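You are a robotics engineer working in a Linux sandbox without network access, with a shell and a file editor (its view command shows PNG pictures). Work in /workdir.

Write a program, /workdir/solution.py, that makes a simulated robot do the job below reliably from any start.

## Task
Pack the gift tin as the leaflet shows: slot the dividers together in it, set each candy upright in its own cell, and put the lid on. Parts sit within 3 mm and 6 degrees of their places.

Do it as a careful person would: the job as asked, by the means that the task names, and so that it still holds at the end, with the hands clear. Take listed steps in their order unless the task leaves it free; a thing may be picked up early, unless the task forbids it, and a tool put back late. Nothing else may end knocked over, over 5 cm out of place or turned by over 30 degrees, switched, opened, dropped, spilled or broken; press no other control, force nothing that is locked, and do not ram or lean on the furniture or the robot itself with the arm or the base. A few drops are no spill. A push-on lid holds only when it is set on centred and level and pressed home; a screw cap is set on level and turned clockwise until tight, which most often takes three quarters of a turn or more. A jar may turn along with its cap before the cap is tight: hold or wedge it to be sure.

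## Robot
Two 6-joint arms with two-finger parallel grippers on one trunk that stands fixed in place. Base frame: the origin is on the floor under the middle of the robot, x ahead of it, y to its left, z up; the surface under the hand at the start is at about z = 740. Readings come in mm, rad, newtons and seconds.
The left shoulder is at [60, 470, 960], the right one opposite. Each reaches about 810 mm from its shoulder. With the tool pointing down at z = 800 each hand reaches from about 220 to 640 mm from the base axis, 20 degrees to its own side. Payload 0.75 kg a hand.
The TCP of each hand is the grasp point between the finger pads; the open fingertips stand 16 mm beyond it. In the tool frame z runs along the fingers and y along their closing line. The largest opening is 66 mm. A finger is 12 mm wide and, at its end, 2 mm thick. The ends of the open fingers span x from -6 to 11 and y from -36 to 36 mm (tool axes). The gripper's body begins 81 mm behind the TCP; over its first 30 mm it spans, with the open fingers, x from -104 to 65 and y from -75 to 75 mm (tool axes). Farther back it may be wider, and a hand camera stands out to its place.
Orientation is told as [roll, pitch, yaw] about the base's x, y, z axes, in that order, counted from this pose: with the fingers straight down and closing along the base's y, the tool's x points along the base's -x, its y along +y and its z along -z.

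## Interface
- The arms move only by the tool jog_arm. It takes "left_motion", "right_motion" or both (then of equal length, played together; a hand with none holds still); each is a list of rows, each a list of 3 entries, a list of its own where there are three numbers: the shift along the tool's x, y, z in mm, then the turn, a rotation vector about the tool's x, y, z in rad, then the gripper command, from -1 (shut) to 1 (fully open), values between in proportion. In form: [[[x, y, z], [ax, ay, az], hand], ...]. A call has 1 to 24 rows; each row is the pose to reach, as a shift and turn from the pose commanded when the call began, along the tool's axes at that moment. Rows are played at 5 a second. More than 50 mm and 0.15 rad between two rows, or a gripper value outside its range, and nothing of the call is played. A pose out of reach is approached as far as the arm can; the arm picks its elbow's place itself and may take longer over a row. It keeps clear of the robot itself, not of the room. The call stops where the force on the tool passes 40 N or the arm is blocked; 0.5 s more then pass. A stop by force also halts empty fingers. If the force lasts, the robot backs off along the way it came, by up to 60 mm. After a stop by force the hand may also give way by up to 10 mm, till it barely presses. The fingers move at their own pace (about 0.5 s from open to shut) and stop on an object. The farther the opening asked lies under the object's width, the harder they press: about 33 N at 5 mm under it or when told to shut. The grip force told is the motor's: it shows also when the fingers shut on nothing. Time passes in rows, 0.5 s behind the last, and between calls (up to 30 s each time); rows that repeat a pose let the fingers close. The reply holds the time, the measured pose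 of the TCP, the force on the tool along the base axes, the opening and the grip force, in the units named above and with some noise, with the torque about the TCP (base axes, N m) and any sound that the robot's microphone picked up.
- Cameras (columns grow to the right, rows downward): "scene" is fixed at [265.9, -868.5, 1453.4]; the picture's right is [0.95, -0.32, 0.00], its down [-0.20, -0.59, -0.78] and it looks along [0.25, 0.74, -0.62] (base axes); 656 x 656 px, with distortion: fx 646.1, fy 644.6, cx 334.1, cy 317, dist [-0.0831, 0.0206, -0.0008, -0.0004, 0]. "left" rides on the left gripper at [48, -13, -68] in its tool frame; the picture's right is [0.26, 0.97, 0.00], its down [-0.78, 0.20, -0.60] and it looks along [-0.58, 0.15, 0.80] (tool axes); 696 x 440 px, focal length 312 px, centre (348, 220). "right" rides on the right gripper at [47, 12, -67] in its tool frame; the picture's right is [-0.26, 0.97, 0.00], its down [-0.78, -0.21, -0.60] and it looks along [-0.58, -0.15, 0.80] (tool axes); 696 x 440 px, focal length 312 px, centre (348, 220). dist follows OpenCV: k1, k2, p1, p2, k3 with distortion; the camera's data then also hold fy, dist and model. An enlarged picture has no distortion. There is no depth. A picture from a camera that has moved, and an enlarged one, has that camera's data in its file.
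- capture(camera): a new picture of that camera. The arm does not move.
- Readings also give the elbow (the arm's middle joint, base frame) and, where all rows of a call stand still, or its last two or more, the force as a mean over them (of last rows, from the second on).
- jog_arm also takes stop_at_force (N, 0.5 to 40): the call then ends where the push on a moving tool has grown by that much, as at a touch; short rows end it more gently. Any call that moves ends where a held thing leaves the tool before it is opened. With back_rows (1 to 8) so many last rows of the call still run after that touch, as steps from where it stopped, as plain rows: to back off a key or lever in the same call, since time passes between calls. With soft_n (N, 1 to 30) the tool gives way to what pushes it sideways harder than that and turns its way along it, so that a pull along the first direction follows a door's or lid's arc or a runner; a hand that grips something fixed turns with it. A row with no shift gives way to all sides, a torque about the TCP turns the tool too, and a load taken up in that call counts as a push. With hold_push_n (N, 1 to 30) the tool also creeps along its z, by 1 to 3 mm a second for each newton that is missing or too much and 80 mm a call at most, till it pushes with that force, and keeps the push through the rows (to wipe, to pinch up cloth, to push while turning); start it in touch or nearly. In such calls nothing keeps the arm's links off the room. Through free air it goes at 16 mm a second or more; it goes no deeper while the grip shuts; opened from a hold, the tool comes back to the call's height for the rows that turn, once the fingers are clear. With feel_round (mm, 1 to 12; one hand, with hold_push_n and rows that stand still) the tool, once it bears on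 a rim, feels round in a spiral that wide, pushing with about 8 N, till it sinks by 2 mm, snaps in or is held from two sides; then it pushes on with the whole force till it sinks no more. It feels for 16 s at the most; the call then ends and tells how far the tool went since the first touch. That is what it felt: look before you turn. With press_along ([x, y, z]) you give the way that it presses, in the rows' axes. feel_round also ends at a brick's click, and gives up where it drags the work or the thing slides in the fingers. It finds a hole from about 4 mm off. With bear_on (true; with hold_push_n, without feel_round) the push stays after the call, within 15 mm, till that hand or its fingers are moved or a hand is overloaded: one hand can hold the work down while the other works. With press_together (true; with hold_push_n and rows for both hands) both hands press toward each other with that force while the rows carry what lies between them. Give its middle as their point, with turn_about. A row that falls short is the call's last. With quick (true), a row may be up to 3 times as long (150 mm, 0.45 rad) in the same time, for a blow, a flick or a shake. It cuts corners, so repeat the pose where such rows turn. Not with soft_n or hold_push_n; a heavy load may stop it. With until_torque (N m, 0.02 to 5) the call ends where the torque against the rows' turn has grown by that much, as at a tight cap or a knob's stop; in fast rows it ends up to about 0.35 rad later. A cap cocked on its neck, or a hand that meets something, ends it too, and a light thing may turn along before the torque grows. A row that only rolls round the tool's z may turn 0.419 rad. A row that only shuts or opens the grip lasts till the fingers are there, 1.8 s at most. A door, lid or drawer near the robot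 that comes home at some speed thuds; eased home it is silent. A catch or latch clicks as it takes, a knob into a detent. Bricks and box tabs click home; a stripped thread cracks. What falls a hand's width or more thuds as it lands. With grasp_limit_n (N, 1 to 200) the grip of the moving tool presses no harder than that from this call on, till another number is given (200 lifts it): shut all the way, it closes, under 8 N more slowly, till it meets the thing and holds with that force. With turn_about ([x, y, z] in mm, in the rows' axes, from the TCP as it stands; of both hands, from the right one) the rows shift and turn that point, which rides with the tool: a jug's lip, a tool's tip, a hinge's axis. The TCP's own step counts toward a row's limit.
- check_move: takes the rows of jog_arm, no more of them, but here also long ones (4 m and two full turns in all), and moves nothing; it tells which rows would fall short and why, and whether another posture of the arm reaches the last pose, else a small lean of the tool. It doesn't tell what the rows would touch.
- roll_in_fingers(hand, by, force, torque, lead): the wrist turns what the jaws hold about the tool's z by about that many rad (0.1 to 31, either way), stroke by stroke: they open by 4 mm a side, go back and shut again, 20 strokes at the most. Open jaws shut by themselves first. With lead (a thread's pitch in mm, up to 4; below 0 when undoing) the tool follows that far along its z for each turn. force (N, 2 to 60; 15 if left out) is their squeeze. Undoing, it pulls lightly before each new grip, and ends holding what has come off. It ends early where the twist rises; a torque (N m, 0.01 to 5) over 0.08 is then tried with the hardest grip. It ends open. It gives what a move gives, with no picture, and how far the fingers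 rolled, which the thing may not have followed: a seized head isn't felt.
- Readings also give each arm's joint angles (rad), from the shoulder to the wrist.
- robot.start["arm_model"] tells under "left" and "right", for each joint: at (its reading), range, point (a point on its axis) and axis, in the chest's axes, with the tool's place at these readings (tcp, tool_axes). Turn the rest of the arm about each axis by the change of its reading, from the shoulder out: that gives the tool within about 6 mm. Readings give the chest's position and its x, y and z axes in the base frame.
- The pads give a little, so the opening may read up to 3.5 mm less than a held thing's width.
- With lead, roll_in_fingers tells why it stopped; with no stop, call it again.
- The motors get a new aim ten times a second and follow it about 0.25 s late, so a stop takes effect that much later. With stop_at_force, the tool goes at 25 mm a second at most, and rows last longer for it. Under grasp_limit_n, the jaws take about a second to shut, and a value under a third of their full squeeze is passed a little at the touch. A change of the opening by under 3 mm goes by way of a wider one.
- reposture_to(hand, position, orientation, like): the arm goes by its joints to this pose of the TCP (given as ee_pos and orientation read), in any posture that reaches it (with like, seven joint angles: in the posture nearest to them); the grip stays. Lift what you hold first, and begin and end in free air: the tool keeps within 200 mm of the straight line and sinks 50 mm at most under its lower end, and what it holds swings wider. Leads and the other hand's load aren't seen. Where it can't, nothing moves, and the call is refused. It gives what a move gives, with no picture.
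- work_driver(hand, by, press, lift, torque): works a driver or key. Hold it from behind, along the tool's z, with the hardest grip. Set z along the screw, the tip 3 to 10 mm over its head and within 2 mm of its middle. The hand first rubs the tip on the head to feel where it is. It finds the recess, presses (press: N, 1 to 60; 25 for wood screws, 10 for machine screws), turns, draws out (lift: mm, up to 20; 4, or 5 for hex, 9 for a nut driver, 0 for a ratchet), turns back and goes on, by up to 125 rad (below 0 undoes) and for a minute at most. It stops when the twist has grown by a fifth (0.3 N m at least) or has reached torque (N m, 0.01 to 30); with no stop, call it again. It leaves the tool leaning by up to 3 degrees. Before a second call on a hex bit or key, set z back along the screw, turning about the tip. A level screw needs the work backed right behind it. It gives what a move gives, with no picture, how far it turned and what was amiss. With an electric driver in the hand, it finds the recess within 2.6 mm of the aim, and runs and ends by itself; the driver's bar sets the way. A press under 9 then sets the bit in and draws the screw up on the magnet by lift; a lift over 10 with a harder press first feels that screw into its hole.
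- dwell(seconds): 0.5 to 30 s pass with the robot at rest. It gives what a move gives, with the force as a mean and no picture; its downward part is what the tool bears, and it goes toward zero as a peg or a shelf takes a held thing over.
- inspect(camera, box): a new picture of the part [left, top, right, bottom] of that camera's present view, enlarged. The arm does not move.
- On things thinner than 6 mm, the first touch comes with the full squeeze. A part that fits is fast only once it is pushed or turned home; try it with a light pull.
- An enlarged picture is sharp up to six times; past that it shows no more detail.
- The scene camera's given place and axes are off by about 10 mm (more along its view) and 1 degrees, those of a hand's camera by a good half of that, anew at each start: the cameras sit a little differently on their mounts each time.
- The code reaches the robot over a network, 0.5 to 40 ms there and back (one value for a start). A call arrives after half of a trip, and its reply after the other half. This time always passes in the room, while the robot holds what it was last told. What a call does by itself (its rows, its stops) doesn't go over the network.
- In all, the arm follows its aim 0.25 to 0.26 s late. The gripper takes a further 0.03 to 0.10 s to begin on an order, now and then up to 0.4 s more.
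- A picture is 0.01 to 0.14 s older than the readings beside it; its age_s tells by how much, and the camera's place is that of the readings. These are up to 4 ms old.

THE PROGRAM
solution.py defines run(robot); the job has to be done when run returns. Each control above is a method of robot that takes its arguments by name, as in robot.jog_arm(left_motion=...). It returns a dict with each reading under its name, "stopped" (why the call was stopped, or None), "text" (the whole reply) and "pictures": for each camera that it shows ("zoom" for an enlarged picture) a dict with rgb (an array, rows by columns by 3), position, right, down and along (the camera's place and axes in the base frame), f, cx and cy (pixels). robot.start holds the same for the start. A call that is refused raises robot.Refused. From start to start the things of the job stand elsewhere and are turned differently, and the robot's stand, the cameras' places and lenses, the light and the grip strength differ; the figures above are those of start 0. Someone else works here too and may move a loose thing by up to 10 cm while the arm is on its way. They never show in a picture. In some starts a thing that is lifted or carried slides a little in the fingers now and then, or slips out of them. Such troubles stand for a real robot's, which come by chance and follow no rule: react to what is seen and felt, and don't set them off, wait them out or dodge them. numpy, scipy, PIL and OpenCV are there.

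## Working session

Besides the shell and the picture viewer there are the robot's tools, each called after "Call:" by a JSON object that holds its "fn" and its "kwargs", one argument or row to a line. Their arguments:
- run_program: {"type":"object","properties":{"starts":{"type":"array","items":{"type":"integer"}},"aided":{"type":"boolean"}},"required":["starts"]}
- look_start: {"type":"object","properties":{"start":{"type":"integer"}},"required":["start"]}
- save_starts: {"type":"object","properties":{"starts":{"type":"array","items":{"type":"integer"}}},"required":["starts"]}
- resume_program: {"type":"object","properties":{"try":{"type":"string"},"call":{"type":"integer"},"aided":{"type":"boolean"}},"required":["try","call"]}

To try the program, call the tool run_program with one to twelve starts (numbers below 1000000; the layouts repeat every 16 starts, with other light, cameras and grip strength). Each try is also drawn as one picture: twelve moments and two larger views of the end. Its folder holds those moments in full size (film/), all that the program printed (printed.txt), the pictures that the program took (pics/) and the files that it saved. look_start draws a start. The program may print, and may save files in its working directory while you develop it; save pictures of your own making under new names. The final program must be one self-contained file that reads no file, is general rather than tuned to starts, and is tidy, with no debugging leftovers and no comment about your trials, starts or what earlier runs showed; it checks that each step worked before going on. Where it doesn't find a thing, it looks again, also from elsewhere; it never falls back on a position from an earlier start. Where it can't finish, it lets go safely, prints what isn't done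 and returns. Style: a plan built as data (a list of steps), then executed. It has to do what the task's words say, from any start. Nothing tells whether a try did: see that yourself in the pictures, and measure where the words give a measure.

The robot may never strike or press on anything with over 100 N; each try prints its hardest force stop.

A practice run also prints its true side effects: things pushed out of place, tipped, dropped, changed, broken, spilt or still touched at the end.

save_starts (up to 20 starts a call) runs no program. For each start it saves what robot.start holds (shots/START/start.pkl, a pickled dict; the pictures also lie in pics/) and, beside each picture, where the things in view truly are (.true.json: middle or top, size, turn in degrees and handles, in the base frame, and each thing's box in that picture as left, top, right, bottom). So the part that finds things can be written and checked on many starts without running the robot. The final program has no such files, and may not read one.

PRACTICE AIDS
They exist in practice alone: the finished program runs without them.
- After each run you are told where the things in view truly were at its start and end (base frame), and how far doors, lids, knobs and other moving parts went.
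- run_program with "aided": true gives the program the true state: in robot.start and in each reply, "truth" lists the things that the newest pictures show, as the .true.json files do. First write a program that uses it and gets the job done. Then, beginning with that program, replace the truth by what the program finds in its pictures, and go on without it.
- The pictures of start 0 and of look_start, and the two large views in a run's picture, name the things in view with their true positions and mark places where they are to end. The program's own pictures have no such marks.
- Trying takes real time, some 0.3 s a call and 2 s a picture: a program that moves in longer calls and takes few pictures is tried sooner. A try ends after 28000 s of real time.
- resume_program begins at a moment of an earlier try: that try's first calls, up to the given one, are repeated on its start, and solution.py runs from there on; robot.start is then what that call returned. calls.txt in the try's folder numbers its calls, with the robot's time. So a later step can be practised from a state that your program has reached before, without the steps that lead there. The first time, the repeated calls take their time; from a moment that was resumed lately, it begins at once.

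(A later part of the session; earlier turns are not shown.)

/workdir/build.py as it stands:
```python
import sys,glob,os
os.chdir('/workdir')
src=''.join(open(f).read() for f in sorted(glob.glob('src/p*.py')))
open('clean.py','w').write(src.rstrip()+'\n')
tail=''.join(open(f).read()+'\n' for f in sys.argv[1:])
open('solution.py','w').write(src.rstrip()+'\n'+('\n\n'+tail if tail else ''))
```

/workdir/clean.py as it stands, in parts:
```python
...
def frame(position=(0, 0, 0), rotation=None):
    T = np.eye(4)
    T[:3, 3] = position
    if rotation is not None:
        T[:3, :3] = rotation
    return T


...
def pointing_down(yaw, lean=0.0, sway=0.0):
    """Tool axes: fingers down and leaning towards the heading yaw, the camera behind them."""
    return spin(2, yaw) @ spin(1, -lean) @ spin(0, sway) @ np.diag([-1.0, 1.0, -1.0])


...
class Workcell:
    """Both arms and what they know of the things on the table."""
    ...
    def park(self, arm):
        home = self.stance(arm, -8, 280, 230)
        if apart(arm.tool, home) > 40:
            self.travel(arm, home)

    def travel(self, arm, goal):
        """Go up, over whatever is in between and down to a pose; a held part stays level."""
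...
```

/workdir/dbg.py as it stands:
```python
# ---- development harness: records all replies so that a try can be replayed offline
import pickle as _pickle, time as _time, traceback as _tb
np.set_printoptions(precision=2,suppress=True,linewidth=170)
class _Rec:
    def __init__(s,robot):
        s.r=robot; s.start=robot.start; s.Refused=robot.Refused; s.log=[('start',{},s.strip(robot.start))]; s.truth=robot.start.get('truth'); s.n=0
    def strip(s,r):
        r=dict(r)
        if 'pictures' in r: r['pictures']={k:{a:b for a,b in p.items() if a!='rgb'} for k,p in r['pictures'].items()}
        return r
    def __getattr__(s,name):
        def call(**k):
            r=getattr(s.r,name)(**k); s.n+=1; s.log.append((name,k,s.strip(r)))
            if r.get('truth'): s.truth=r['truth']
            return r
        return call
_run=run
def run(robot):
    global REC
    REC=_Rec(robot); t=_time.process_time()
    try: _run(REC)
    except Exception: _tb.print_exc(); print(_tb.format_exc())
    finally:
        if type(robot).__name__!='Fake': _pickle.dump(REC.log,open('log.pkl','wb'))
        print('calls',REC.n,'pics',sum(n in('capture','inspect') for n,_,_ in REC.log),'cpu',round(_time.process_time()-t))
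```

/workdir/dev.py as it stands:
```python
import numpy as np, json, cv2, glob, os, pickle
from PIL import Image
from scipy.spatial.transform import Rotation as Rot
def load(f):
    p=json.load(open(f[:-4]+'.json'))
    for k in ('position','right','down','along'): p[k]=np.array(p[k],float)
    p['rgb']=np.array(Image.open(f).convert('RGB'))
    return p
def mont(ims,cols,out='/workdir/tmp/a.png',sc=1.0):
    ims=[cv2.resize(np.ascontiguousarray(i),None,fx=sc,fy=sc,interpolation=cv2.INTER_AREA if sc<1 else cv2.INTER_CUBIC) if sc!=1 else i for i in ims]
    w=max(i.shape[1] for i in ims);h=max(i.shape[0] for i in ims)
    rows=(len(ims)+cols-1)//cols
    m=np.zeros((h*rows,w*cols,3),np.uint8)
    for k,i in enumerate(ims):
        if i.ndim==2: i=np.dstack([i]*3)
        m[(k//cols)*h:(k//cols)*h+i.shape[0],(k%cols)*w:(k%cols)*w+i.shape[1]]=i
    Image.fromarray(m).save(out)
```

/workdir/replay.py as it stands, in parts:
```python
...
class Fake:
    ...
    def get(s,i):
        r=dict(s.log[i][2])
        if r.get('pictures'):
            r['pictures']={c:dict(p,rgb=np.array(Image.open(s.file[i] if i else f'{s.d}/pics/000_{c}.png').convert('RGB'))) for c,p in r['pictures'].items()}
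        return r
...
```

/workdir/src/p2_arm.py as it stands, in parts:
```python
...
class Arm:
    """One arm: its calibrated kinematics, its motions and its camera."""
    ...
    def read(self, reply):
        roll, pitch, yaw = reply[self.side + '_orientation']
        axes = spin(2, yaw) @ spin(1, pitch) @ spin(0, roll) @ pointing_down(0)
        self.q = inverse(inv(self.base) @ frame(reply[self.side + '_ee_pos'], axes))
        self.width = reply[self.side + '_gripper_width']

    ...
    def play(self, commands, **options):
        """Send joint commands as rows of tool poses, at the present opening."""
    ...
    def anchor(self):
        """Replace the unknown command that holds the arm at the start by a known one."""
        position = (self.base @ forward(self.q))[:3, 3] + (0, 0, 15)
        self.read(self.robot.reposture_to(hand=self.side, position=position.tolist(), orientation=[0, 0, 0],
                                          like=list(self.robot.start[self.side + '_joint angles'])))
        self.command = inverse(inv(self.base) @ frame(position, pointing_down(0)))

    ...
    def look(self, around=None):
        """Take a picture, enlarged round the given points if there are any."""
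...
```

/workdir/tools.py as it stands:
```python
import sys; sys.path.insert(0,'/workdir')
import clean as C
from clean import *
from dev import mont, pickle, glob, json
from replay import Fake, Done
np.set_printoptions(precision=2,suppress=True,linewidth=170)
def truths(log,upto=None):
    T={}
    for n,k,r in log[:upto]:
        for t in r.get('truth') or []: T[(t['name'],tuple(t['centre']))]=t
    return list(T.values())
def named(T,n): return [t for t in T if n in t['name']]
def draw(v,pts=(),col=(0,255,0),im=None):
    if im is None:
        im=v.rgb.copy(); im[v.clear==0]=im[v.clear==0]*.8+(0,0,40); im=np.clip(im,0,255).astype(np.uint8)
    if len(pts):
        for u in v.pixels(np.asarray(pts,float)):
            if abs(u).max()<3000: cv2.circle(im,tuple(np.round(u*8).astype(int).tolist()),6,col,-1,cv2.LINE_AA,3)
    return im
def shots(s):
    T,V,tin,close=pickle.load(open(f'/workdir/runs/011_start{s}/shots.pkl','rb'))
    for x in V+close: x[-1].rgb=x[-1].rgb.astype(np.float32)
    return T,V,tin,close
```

View /workdir/start0/pics/000_scene.png

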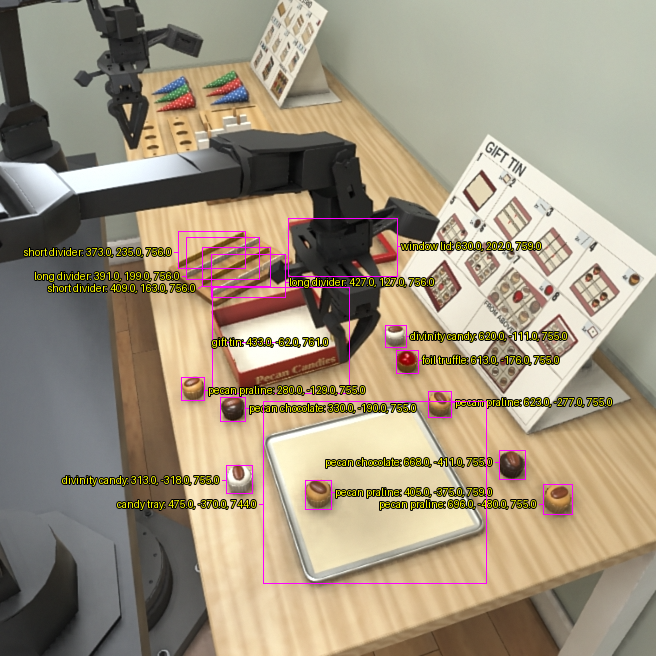

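```bash
cd /workdir; cat > tmp/st3.py <<'E'
import pickle,sys,numpy as np
np.set_printoptions(precision=1,suppress=True,linewidth=220,formatter={'float':lambda x:'%6.1f'%x})
F,S=pickle.load(open('runs/013_start2/st.pkl','rb'))
for s,b,g,c,se,q,bi in F[0:48]:
    print(s[0],'want',np.clip((g-b)*1e3,-999,999),'cmd-after',(c-q)*1e3,'miss',(q-g)*1e3)
log=pickle.load(open('runs/013_start2/log.pkl','rb'))
print(log[8][2]['text'])
print({k:v for k,v in log[8][2].items() if k!='text'})
E
python tmp/st3.py
```

```text
r want [-548.2 -400.0  569.3   -1.9 -191.3 -408.3] cmd-after [  -0.5  -28.2    0.7    0.0   -2.0   -2.9] miss [  -2.5   13.2    4.3   -0.0   -0.5   -0.1]
l want [ 178.4  264.2  179.6   -0.2 -463.0 -461.5] cmd-after [   0.3   -9.4    1.7    1.0   -2.9   -3.7] miss [   2.7   24.4    3.3   -1.0    0.4    0.7]
l want [  -2.3  -21.9   -6.7    0.0    3.4    0.0] cmd-after [  -3.2  -46.1  -11.7    0.1    1.3   -2.6] miss [  -1.5   16.5    4.7   -0.1    1.0    2.2]
l want [   1.4  -15.9   -6.2    0.0    0.0    0.0] cmd-after [   3.4  -51.6   -5.7    0.4   -4.0   -1.7] miss [  -1.2   12.1   -4.1   -0.4    3.2    1.3]
l want [   1.3   -9.7    0.0    0.0    1.5   -2.6] cmd-after [   1.3  -52.7   -1.6   -0.0   -3.4   -3.0] miss [   1.7    5.9   -0.7    0.0    5.1   -0.5]
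l want [  -1.7   -5.1   -1.7    0.0   -2.7    0.0] cmd-after [  -0.9  -56.1    1.1    0.5   -4.5   -1.4] miss [  -3.1    5.8   -8.5   -0.5   -1.8    1.3]
l want [   3.0   -4.4    6.0    1.1    3.7    0.0] cmd-after [   3.5  -51.7   -1.1    3.4    5.9    1.6] miss [   0.3   -2.1    8.9   -0.9   -6.1   -1.7]
l want [   0.0   -2.4   -0.8    0.0   -1.5    0.0] cmd-after [   1.1  -51.7  -12.1    0.7    2.5    0.3] miss [  -0.5   -0.8    4.5   -0.2   -4.1   -0.5]
l want [   0.0   -1.4    0.0    1.0    0.0    0.0] cmd-after [   0.0  -49.1   -5.0    2.2    3.8   -0.5] miss [   0.6   -2.9   -0.3    0.8   -0.5    0.3]
l want [  -0.6    2.2    0.8    0.0    0.0    0.0] cmd-after [  -1.8  -18.8    2.2   -0.2   -4.6    0.0] miss [  -0.5   -1.5   -2.5    0.3    7.9   -0.2]
l want [   0.4   23.6   53.8   -0.2  -82.4   -0.3] cmd-after [   0.0   -9.0   -3.9    0.4    4.6   -2.0] miss [   0.9  -10.4    5.1   -0.4   -3.7    1.8]
l want [  -0.7   10.5    0.8    0.0   -3.6    0.0] cmd-after [  -1.1   -2.3  -11.7   -2.3    2.8    2.1] miss [  -1.0  -10.9    9.9    2.3    0.3   -2.2]
l want [   0.4    8.2   -4.7   -0.9   -5.7    0.0] cmd-after [   1.6   -3.7  -19.5   -2.2    2.6   -0.8] miss [   3.0   -2.9    1.8   -0.2    0.4    0.6]
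l want [  -2.5    3.3   -2.0   -0.9    0.0    0.0] cmd-after [  -2.6   -5.9  -15.6   -0.3   -0.8   -0.6] miss [  -0.7    1.1   -3.3   -2.0    6.0    0.5]
l want [   0.9    1.6   -1.7    1.1   -1.5    0.0] cmd-after [   2.4   -4.6  -10.8    5.2   -0.9    0.1] miss [   0.8   -0.9   -6.1   -1.3    3.6   -0.3]
l want [  -0.7    2.9    2.3    1.0    0.0    0.0] cmd-after [  -2.3   -7.3   -4.3    3.2   -1.3    0.1] miss [  -1.0    2.3    1.1    1.5    4.3   -0.2]
l want [   0.5   -1.5   -2.4    0.0   -2.4    0.0] cmd-after [   1.8  -38.6   -8.1   -0.5   -1.3   -2.7] miss [   1.5    2.2   -5.8    1.7    1.9    2.5]
l want [  -1.4   -0.6    2.8   -1.9    1.0   -2.0] cmd-after [  -2.6  -38.2    0.9   -3.2    4.9   -2.8] miss [  -1.0    0.6   -1.3    1.9   -0.4   -0.4]
l want [   0.6   -0.7    1.7   -1.1    0.0    0.0] cmd-after [   2.4  -38.0    0.3   -1.6    0.1   -0.6] miss [   0.6    0.0    0.0   -0.8    2.1    0.6]
l want [  -0.2   20.0   35.2   -0.2  -60.2   -1.0] cmd-after [  -0.3   -3.3   -6.8    0.4   -2.9   -2.6] miss [  -0.1   -4.7    7.1    0.2    2.6    2.6]
l want [ -62.5  113.0 -379.8   -0.2  261.8  999.0] cmd-after [  -2.7   -4.4  -15.4   -0.2    5.6    0.3] miss [  -0.7   -0.8    1.4    0.8   -2.5    2.7]
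l want [   0.7   10.8   69.6   -0.8  -78.6   -2.7] cmd-after [  -0.5   -6.5   -2.7    1.4   -2.5   -1.6] miss [   0.5    1.8   -2.1   -0.8    2.1    0.1]
l want [  -0.4    2.4    0.0    0.0   -2.1    0.0] cmd-after [  -3.1   -9.5   -6.6    0.6    0.4   -1.3] miss [   0.1    3.7   -2.0   -0.0   -2.0   -0.3]
l want [   0.0   -3.1    1.6    0.0    2.2    0.0] cmd-after [  -0.4  -42.9   -1.8    0.7    0.9   -2.0] miss [   0.4    4.9   -1.7   -0.2    3.6    0.4]
l want [  -0.5   -3.5   -1.0    0.0   -1.0    0.0] cmd-after [  -0.8  -42.8  -13.7   -0.6   -0.1   -0.8] miss [  -2.2    1.8    1.2    1.2   -2.5   -0.8]
l want [   1.8   -2.7    0.6    0.0    0.0    0.0] cmd-after [   1.7  -44.0   -6.4    0.2    5.3   -0.9] miss [   2.6    2.0    3.1    0.4   -3.9   -0.7]
l want [  -2.4   -3.7    0.0    0.0    1.6    0.0] cmd-after [  -3.4  -47.4   -6.3    0.5   -0.1   -0.3] miss [   0.1    4.1   -3.8    0.1    4.0   -1.3]
l want [  -0.4   -2.1    0.0    0.0    0.0    0.0] cmd-after [  -3.5  -46.3  -13.4    0.3    6.1   -1.3] miss [   0.1    0.6    3.3    0.3   -7.1   -0.3]
l want [   0.0   -2.9    1.4    0.0    2.5    1.7] cmd-after [  -0.6  -47.3   -3.2    0.6    1.8    2.9] miss [   0.2    1.3   -1.9   -0.0   -0.3   -1.5]
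l want [  -0.4   -1.0    1.2    0.0    1.0    0.0] cmd-after [  -2.9  -48.3   -3.2   -0.2    7.7    0.3] miss [  -0.5    1.4   -0.8    0.8   -6.0   -1.0]
l want [   0.8   12.2   45.2   -1.7  -53.8    3.5] cmd-after [   0.5   -5.8   -4.0   -0.5   -3.9    2.7] miss [  -0.6  -11.9    0.5    1.1    4.2   -3.4]
l want [  33.2 -291.1  429.4 -338.7  -12.7 -760.5] cmd-after [  -0.3  -46.7    7.2   -4.1   -5.9   -1.5] miss [   3.2    6.1  -11.0    2.2    3.7   -2.2]
l want [  -3.3   -2.6    5.0   -1.2    2.7    0.0] cmd-after [  -2.8  -43.8   -0.5   -3.5    4.5    1.2] miss [  -2.2   -0.4    3.3    0.2   -4.0   -0.5]
l want [   1.9   -1.8    0.0    0.0    0.0    0.0] cmd-after [   2.3  -43.3   -3.0   -2.3    2.1   -5.3] miss [  -0.0   -0.7   -1.2    1.4   -1.6    6.0]
l want [   0.0    0.0    2.4   -1.9    0.0   -2.8] cmd-after [  -0.8  -27.8    0.9   -5.3   -1.0   -4.7] miss [   0.1   -0.8   -0.1    1.9    1.4    2.4]
l want [   0.0    0.7    0.0   -2.0   -1.0   -2.5] cmd-after [  -0.8  -13.0   -6.1   -5.5    1.0   -0.6] miss [   0.1   -0.6    1.9    1.0   -3.1   -3.2]
l want [   0.3   31.9   37.9   -6.4  -64.2   26.7] cmd-after [  -0.4   -3.2   -2.0   -4.8   -2.4    2.4] miss [  -0.3  -10.0    2.9   -0.3    2.2    1.7]
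l want [   0.0   11.9    0.0    0.0   -6.2    0.0] cmd-after [  -0.4   -0.9  -10.4   -2.4   -2.4   -4.0] miss [  -0.2   -6.2    4.6   -0.0    0.9    4.1]
l want [   0.7    5.3   -2.5   -0.8   -3.9   -2.1] cmd-after [   2.7  -10.6   -7.4   -4.7   -3.7   -0.2] miss [  -0.4    7.2   -3.5   -0.3    1.7   -2.7]
l want [   0.0   -4.7    0.0    0.0    1.7    0.0] cmd-after [  -1.1  -41.7   -4.9   -0.9    2.2    0.7] miss [   0.6    3.9    1.1   -1.4   -0.2    1.0]
l want [   0.0   -3.9   -1.1    1.2    0.0    0.0] cmd-after [  -1.2  -43.8   -5.5    1.7   -3.1   -0.4] miss [   0.7    3.7   -3.2   -1.5    2.7    2.1]
l want [  -0.4   -2.5    1.2    1.0    0.0    0.0] cmd-after [  -3.5  -44.3   -0.5    1.1    0.7   -0.1] miss [   0.1    2.0    3.7    0.0   -1.1    1.9]
l want [   0.0   -3.2   -1.6    0.0   -1.0   -2.2] cmd-after [  -0.5  -45.7  -10.5   -3.1    1.4   -1.7] miss [  -0.0    2.1    1.5    1.7   -4.3    0.4]
l want [  -0.6   -3.2    0.0    0.0    1.9    0.0] cmd-after [  -2.1  -48.2   -3.8   -3.3   -0.8    0.4] miss [  -1.4    3.4   -1.2    1.9    5.5    1.1]
l want [   1.3   -2.0   -1.4   -1.8   -2.0   -2.8] cmd-after [   3.0  -47.1   -8.0   -5.6   -1.8   -2.4] miss [   0.4    0.3   -1.9    1.7   -1.8    0.9]
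l want [  -0.5   27.6   26.5   -6.5  -49.2   16.5] cmd-after [  -0.3   -7.0    5.5   -4.7   -0.7    2.7] miss [   0.4  -10.0   -4.3    2.2   -1.8    1.3]
l want [ -63.8  179.0 -512.8  177.3  271.8 -147.2] cmd-after [  -3.3   -2.1  -16.9    0.7    2.3   -2.5] miss [   0.4   -8.9   10.8   -0.6    1.3   -0.3]
l want [   0.0    5.2   -4.3    0.0   -6.4    0.0] cmd-after [  -0.3   -9.7  -14.9   -3.6    4.2   -1.0] miss [   0.2    4.0    2.3    1.5   -6.4    1.4]
clock: 14.2
left_ee_pos: [397.5, 46.7, 899.4]
left_orientation: [0.002, 0.002, 0.635]
left_wrist_force: [5.6, -7.9, 0.6]
left_wrist_torque: [0.09, 0.02, 0.02]
left_gripper_width: 66.1
left_grasp_force: 0.1
left_joint angles: [0.897, 0.731, 0.0, 0.986, 0.002, 1.424, 1.531]
left_elbow: [212.1, 278.5, 1143.8]
right_ee_pos: [336.2, -509.5, 965.4]
right_orientation: [0.0, 0.017, -0.142]
right_wrist_force: [0.0, -0.5, 0.1]
right_wrist_torque: [0.02, -0.06, -0.01]
right_gripper_width: 66.1
right_grasp_force: 0.0
right_joint angles: [-0.141, -0.195, 0.0, 2.108, 0.0, 1.246, -0.002]
right_elbow: [61.2, -472.4, 1268.8]
left joints allow a turn about the tool's z of: [4.538, -1.396]
chest position: [0.1, -0.1, 960.1]
chest axes: [[1.0, 0.0, 0.0], [0.0, 1.0, 0.0], [0.0, 0.0, 1.0]]
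{'stopped': None, 'clock': 14.2, 'left_ee_pos': [397.5, 46.7, 899.4], 'left_orientation': [0.002, 0.002, 0.635], 'left_wrist_force': [5.6, -7.9, 0.6], 'left_wrist_torque': [0.09, 0.02, 0.02], 'left_gripper_width': 66.1, 'left_grasp_force': 0.1, 'left_joint angles': [0.897, 0.731, 0.0, 0.986, 0.002, 1.424, 1.531], 'left_elbow': [212.1, 278.5, 1143.8], 'right_ee_pos': [336.2, -509.5, 965.4], 'right_orientation': [0.0, 0.017, -0.142], 'right_wrist_force': [0.0, -0.5, 0.1], 'right_wrist_torque': [0.02, -0.06, -0.01], 'right_gripper_width': 66.1, 'right_grasp_force': 0.0, 'right_joint angles': [-0.141, -0.195, 0.0, 2.108, 0.0, 1.246, -0.002], 'right_elbow': [61.2, -472.4, 1268.8], "left joints allow a turn about the tool's z of": [4.538, -1.396], 'chest position': [0.1, -0.1, 960.1], 'chest axes': [[1.0, 0.0, 0.0], [0.0, 1.0, 0.0], [0.0, 0.0, 1.0]], 'pictures': {}}
```

```bash
cd /workdir; cat > tmp/st4.py <<'E'
import sys; sys.path.insert(0,'/workdir')
from tools import *
np.set_printoptions(precision=1,suppress=True,linewidth=220,formatter={'float':lambda x:'%6.1f'%x})
log=pickle.load(open('runs/013_start2/log.pkl','rb'))
F=Fake('runs/013_start2'); A={s:Arm(F,s) for s in('left','right')}
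prev=None
for n,k,r in log[1:45]:
    a=A['left']; a.read(r); j=np.delete(r['left_joint angles'],2); jr=np.delete(r['right_joint angles'],2); b=A['right']; b.read(r)
    if prev is not None: print(n[:3],'pose-joint',(a.q-j)*1e3,'dj',np.clip((j-prev)*1e3,-999,999),'R pose-j',(b.q-jr)*1e3,r['clock'],len(k.get('left_motion',[])))
    prev=j
E
python tmp/st4.py
```

```text
rep pose-joint [-2145.6   -0.4   -2.5    0.2    1.7 -2144.5] dj [   0.0    0.0   -1.0    0.0    2.0    0.0] R pose-j [   0.6   -1.8    1.0   -1.1    2.5    1.3] 1.6 0
jog pose-joint [-2145.3   -1.4    0.1   -0.8    1.4 -2144.4] dj [   0.0    1.0   -4.0    0.0    0.0    0.0] R pose-j [  -1.1   -3.7    0.6   -0.0    0.7    1.9] 5.5 0
jog pose-joint [-1783.6   -1.6   -0.9   -3.0    4.1 -3065.4] dj [-181.0  288.0  187.0    2.0 -466.0  460.0] R pose-j [  -1.0   -3.5    0.1   -0.0    1.0    2.0] 9.0 15
jog pose-joint [-1790.4   -2.0    1.2   -3.0    1.5 -3060.2] dj [   3.0   -5.0   -4.0    0.0    7.0   -3.0] R pose-j [  -1.0   -3.6   -0.2   -0.0    1.4    2.0] 10.3 4
jog pose-joint [-1790.2   -2.9    0.9   -3.4    1.7 -3058.9] dj [   0.0   -3.0  -10.0    0.0    3.0    0.0] R pose-j [  -1.0   -3.6    1.8   -0.0    1.4    2.0] 11.6 4
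jog pose-joint [-1784.2   -2.7    2.1   -4.4    1.2 -3065.0] dj [  -3.0   -4.0   -2.0    1.0    7.0    3.0] R pose-j [  -1.0   -3.7    1.6   -0.0    1.7    2.0] 12.9 4
jog pose-joint [-1794.0   -0.0   -1.0   -3.9    3.7 -3062.7] dj [   5.0   -2.0   -7.0   -1.0   -7.0   -1.0] R pose-j [  -1.0   -3.7    1.6   -0.0    1.7    2.0] 14.2 4
jog pose-joint [-1787.7   -3.5    1.8   -3.7    1.3 -3065.4] dj [  -3.0   -3.0   12.0    0.0    0.0    1.0] R pose-j [  -0.7   -3.7    1.6    0.0    1.7    2.3] 15.6 4
jog pose-joint [-1788.2   -2.7    3.6   -4.9   -1.2 -3065.9] dj [   0.0   -4.0    2.0    1.0   -3.0    0.0] R pose-j [  -0.7   -3.9    1.4    0.0    2.1    2.3] 16.9 4
jog pose-joint [-1787.6   -4.0    1.3   -2.1    0.3 -3065.6] dj [   0.0   -3.0    2.0   -1.0   -2.0    0.0] R pose-j [  -0.7   -3.9    1.4    0.0    2.1    2.3] 18.3 4
jog pose-joint [-1789.7   -1.2   -0.4   -1.8    1.2 -3065.8] dj [   1.0   -2.0    0.0    0.0    7.0    0.0] R pose-j [  -0.7   -3.9    1.4    0.0    2.1    2.3] 19.6 4
jog pose-joint [-1787.4   -3.9    1.5   -2.4    1.1 -3063.3] dj [  -1.0   16.0   57.0    0.0  -86.0   -1.0] R pose-j [  -0.7   -3.9    1.4    0.0    2.1    2.3] 21.5 7
jog pose-joint [-1789.0   -4.4    3.2    2.0   -1.3 -3066.5] dj [   0.0    0.0    9.0   -2.0   -1.0    1.0] R pose-j [  -0.7   -4.0    1.2    0.0    0.4    2.3] 22.9 4
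jog pose-joint [-1783.7   -2.1    0.3    2.8    0.3 -3065.9] dj [  -2.0    3.0    0.0   -2.0   -7.0    0.0] R pose-j [  -0.7   -4.0    1.2    0.0    0.4    2.3] 24.2 4
jog pose-joint [-1789.9   -1.8    0.1   -4.1    3.4 -3067.4] dj [   3.0    4.0   -5.0    4.0    3.0    2.0] R pose-j [  -0.7   -4.0    1.2    0.0    0.4    2.3] 25.6 4
jog pose-joint [-1787.2   -3.1   -0.7   -4.2    1.4 -3065.7] dj [  -1.0    2.0   -7.0    0.0    4.0   -2.0] R pose-j [  -0.7   -4.3    1.5    0.0    0.4    2.3] 26.9 4
jog pose-joint [-1788.8   -3.8    2.7    0.3   -1.2 -3065.9] dj [   0.0    6.0    0.0   -2.0    7.0    0.0] R pose-j [  -0.7   -4.3    1.5    0.0    0.4    2.3] 28.2 4
jog pose-joint [-1784.9   -2.1   -0.6    2.1    2.2 -3062.4] dj [  -2.0   -1.0   -5.0    0.0   -4.0   -1.0] R pose-j [  -0.7   -4.3    1.5    0.0    0.4    2.3] 29.5 4
jog pose-joint [-1790.3   -2.1    0.8    2.1    0.8 -3065.7] dj [   3.0    0.0    0.0    0.0    2.0    1.0] R pose-j [  -0.3   -4.1    1.0    0.0    0.8    2.6] 30.8 4
jog pose-joint [-1788.1   -2.8    1.5    0.2    0.9 -3064.1] dj [  -1.0    0.0    1.0    0.0    2.0   -1.0] R pose-j [  -0.3   -4.1    1.0    0.0    0.8    2.6] 32.1 4
jog pose-joint [-1788.4   -2.6    1.8    0.2    1.4 -3062.5] dj [   0.0   15.0   42.0    0.0  -58.0    0.0] R pose-j [  -0.3   -2.1    1.0    0.0    0.8    2.6] 34.5 9
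jog pose-joint [-1867.4   -2.9    2.1   -1.4    0.1 2195.7] dj [  40.0   70.0 -230.0    0.0  159.0 -999.0] R pose-j [  -0.3   -2.1    1.0    0.0    0.8    2.6] 39.9 24
jog pose-joint [-1915.6   -2.3    0.4    2.8    2.6 5437.6] dj [  24.0   42.0 -147.0   -2.0   99.0 -999.0] R pose-j [  -0.3   -2.3    0.7    0.0    1.1    2.6] 44.2 19
jog pose-joint [-1912.3   -1.7   -0.1   -0.8    2.1 5431.9] dj [  -2.0   12.0   68.0    2.0  -76.0    3.0] R pose-j [  -0.3   -2.3    0.7    0.0    1.1    2.6] 46.3 7
jog pose-joint [-1912.6   -2.5    1.0   -0.8    2.0 5431.6] dj [   0.0    7.0   -3.0    0.0   -4.0    0.0] R pose-j [  -0.3   -2.3    0.7    0.0    1.1    2.6] 47.6 4
jog pose-joint [-1912.2    0.3   -4.1   -1.0    5.9 5433.1] dj [   0.0   -1.0    5.0    0.0    2.0   -1.0] R pose-j [  -0.3   -2.3    0.7    0.0    1.1    2.6] 49.1 4
jog pose-joint [-1916.9   -1.5   -0.9    0.2    4.4 5431.3] dj [   2.0    0.0   -3.0    0.0   -2.0    1.0] R pose-j [  -0.3   -2.3    0.7    0.0    1.1    2.6] 50.4 4
jog pose-joint [-1909.5   -2.2   -0.1    0.6    3.5 5430.6] dj [  -3.0    0.0    3.0    0.0   -3.0    0.0] R pose-j [  -0.3   -2.3    0.7    0.0    1.1    2.6] 51.9 4
jog pose-joint [-1914.8   -1.8   -1.9    2.7    4.1 5427.4] dj [   3.0    0.0   -2.0   -2.0    5.0    2.0] R pose-j [  -0.3   -2.3    0.7    0.0    1.1    2.6] 53.2 4
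jog pose-joint [-1915.0   -3.3   -0.6    2.9    1.9 5427.1] dj [   0.0    0.0    2.0    0.0   -5.0    0.0] R pose-j [  -0.3   -2.3    0.7    0.0    1.1    2.6] 54.5 4
jog pose-joint [-1914.8   -3.0    0.8    2.9    1.2 5427.3] dj [   0.0   -2.0   -2.0    0.0    3.0    0.0] R pose-j [  -0.3   -2.3    0.7    0.0    1.1    2.6] 55.8 4
jog pose-joint [-1915.7   -2.5    1.3    3.7    3.2 5426.3] dj [   0.0    0.0    0.0    0.0   -7.0    0.0] R pose-j [  -0.3   -2.3    0.7    0.0    1.1    2.6] 57.1 4
jog pose-joint [-1915.5   -2.1    1.0    3.1    2.5 5426.5] dj [   0.0    0.0   46.0    0.0  -49.0    0.0] R pose-j [  -0.3   -2.3    0.7    0.0    1.1    2.6] 59.6 9
jog pose-joint [-1843.1   -1.1   -0.6 -670.4    3.5 3899.8] dj [ -36.0 -286.0  420.0  337.0  -10.0  764.0] R pose-j [  -0.3   -2.3    0.7    0.0    1.1    0.6] 64.2 20
jog pose-joint [-1853.7   -2.2    1.7 -673.4    1.2 3899.3] dj [   5.0   -2.0    6.0    2.0    1.0    0.0] R pose-j [  -0.3   -2.3    0.7    0.0    1.1    0.6] 65.5 4
jog pose-joint [-1849.8   -0.6   -0.5 -668.0    4.6 3910.3] dj [  -2.0   -4.0    1.0   -4.0   -5.0   -5.0] R pose-j [  -0.3   -2.4    0.5    0.0    1.5    0.6] 66.8 4
jog pose-joint [-1849.7   -1.4   -0.2 -670.0    2.0 3909.9] dj [   0.0    0.0    2.0    2.0    4.0    0.0] R pose-j [  -0.3   -2.4    0.5    0.0    1.5    0.6] 68.1 4
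jog pose-joint [-1849.6   -1.3   -0.3 -671.0    2.9 3899.2] dj [   0.0    0.0    2.0    0.0   -5.0    5.0] R pose-j [  -0.3   -2.4    0.5    0.0    1.5    0.6] 69.4 4
jog pose-joint [-1849.6   -2.4    2.5 -684.7    0.9 3956.6] dj [   0.0   23.0   38.0    7.0  -60.0  -29.0] R pose-j [  -0.3   -2.4    0.5    2.0    1.5    0.6] 71.3 7
jog pose-joint [-1849.8   -1.8    1.1 -684.8    0.5 3964.7] dj [   0.0    5.0    6.0    0.0   -5.0   -4.0] R pose-j [  -0.3   -2.4    0.5    2.0    1.5    0.6] 72.6 4
jog pose-joint [-1849.5   -2.3    1.1 -687.8    3.3 3953.9] dj [   0.0   13.0   -6.0    2.0   -5.0    6.0] R pose-j [  -0.3   -2.4    0.5    2.0    1.5    0.6] 73.9 4
jog pose-joint [-1848.9   -3.0    2.3 -689.3    1.8 3954.9] dj [   0.0    0.0    0.0    0.0    3.0    0.0] R pose-j [  -0.3   -2.4    0.5    2.0    1.5    0.6] 75.2 4
jog pose-joint [-1848.1   -3.2    1.0 -689.6    4.4 3961.0] dj [   0.0    0.0   -3.0    0.0    0.0   -4.0] R pose-j [  -0.3   -2.4    0.5    2.0    1.5    0.6] 76.7 4
```

```bash
cd /workdir; cat > tmp/ex1.py <<'E'
def FOLLOW(*a): pass
def SETTLE(*a): pass
def run(robot):
    P=Workcell(robot); a=P.right; R=[]
    for x in P.arms: x.anchor(); x.bias[1]=-0.025
    P.park(P.left)
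    P.travel(a,frame((380,-20,900),pointing_down(0.9)))
    def step(tag,d,rows=1,pic=True):
        c=a.command
        a.play([c+d*(k+1)/rows for k in range(rows)])
        r=robot.log[-1][2]; q=a.q.copy(); qp=None
        if pic: a.look(); qp=a.q.copy()
        R.append((tag,a.command.copy(),q,np.delete(r['right_joint angles'],2),qp,robot.n))
    I=np.eye(6)*1e-3
    for k in range(4): step('still',0*I[0])
    for s in (8,-8,8,-8): step('sh',s*I[1])
    for s in (8,-8): step('sh5',s*I[1],5)
    for j,size,n in((4,2,8),(2,3,8),(1,6,10),(0,2,5),(3,2,5)):
        for s in(1,-1):
            for k in range(n): step(f'j{j}',s*size*I[j],1,j in(4,2,1))
    _pickle.dump(R,open('ex.pkl','wb'))
E
python build.py tmp/ex1.py dbg.py
```

```text
(no output)
```

Call:
{"fn": "run_program", "kwargs": {
  "starts": [2]
}}

```text
start 2: the program ran to its end; ended at 76 s after 149 calls; force stops 0; side effects: none; picture: runs/014_start2/film.png
truly, at the start (base frame, mm): gift tin middle [392.0, -86.0, 761.0], turned 18.0 degrees; short divider middle [373.0, 211.0, 756.0], turned 5.0 degrees; long divider middle [377.0, 171.0, 756.0], turned 5.0 degrees; short divider middle [381.0, 131.0, 756.0], turned 5.0 degrees; long divider middle [384.0, 91.0, 756.0], turned 5.0 degrees; pecan praline middle [454.0, -222.0, 755.0], turned 0.0 degrees; divinity candy middle [615.0, -273.0, 755.0], turned -50.0 degrees; pecan chocolate middle [608.0, -72.0, 755.0], turned 155.0 degrees; pecan praline middle [395.0, -377.0, 759.0], turned 92.0 degrees; foil truffle middle [681.0, -291.0, 755.0], turned 152.0 degrees; pecan praline middle [596.0, -434.0, 755.0], turned -165.0 degrees; pecan chocolate middle [602.0, -185.0, 755.0], turned 75.0 degrees; divinity candy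 middle [666.0, -153.0, 755.0], turned -120.0 degrees; pecan praline middle [420.0, -458.0, 759.0], turned 146.0 degrees; window lid middle [610.0, 182.0, 759.0], turned -89.0 degrees; candy tray middle [385.0, -367.0, 744.0], turned -85.0 degrees
truly, at the end (base frame, mm): gift tin middle [392.0, -86.0, 761.0], turned 18.0 degrees; short divider middle [373.0, 211.0, 756.0], turned 5.0 degrees; long divider middle [377.0, 171.0, 756.0], turned 5.0 degrees; short divider middle [381.0, 131.0, 756.0], turned 5.0 degrees; long divider middle [384.0, 91.0, 756.0], turned 5.0 degrees; pecan praline middle [454.0, -222.0, 755.0], turned 0.0 degrees; divinity candy middle [615.0, -273.0, 755.0], turned -50.0 degrees; pecan chocolate middle [608.0, -72.0, 755.0], turned 155.0 degrees; pecan praline middle [395.0, -377.0, 759.0], turned 92.0 degrees; foil truffle middle [681.0, -291.0, 755.0], turned 152.0 degrees; pecan praline middle [596.0, -434.0, 755.0], turned -165.0 degrees; pecan chocolate middle [602.0, -185.0, 755.0], turned 75.0 degrees; divinity candy middle [666.0, -153.0, 755.0], turned -120.0 degrees; pecan praline middle [420.0, -458.0, 759.0], turned 146.0 degrees; window lid middle [610.0, 182.0, 759.0], turned -89.0 degrees; sign post middle [433.0, 552.0, 788.0], turned -90.0 degrees
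calls 149 pics 62 cpu 1
```

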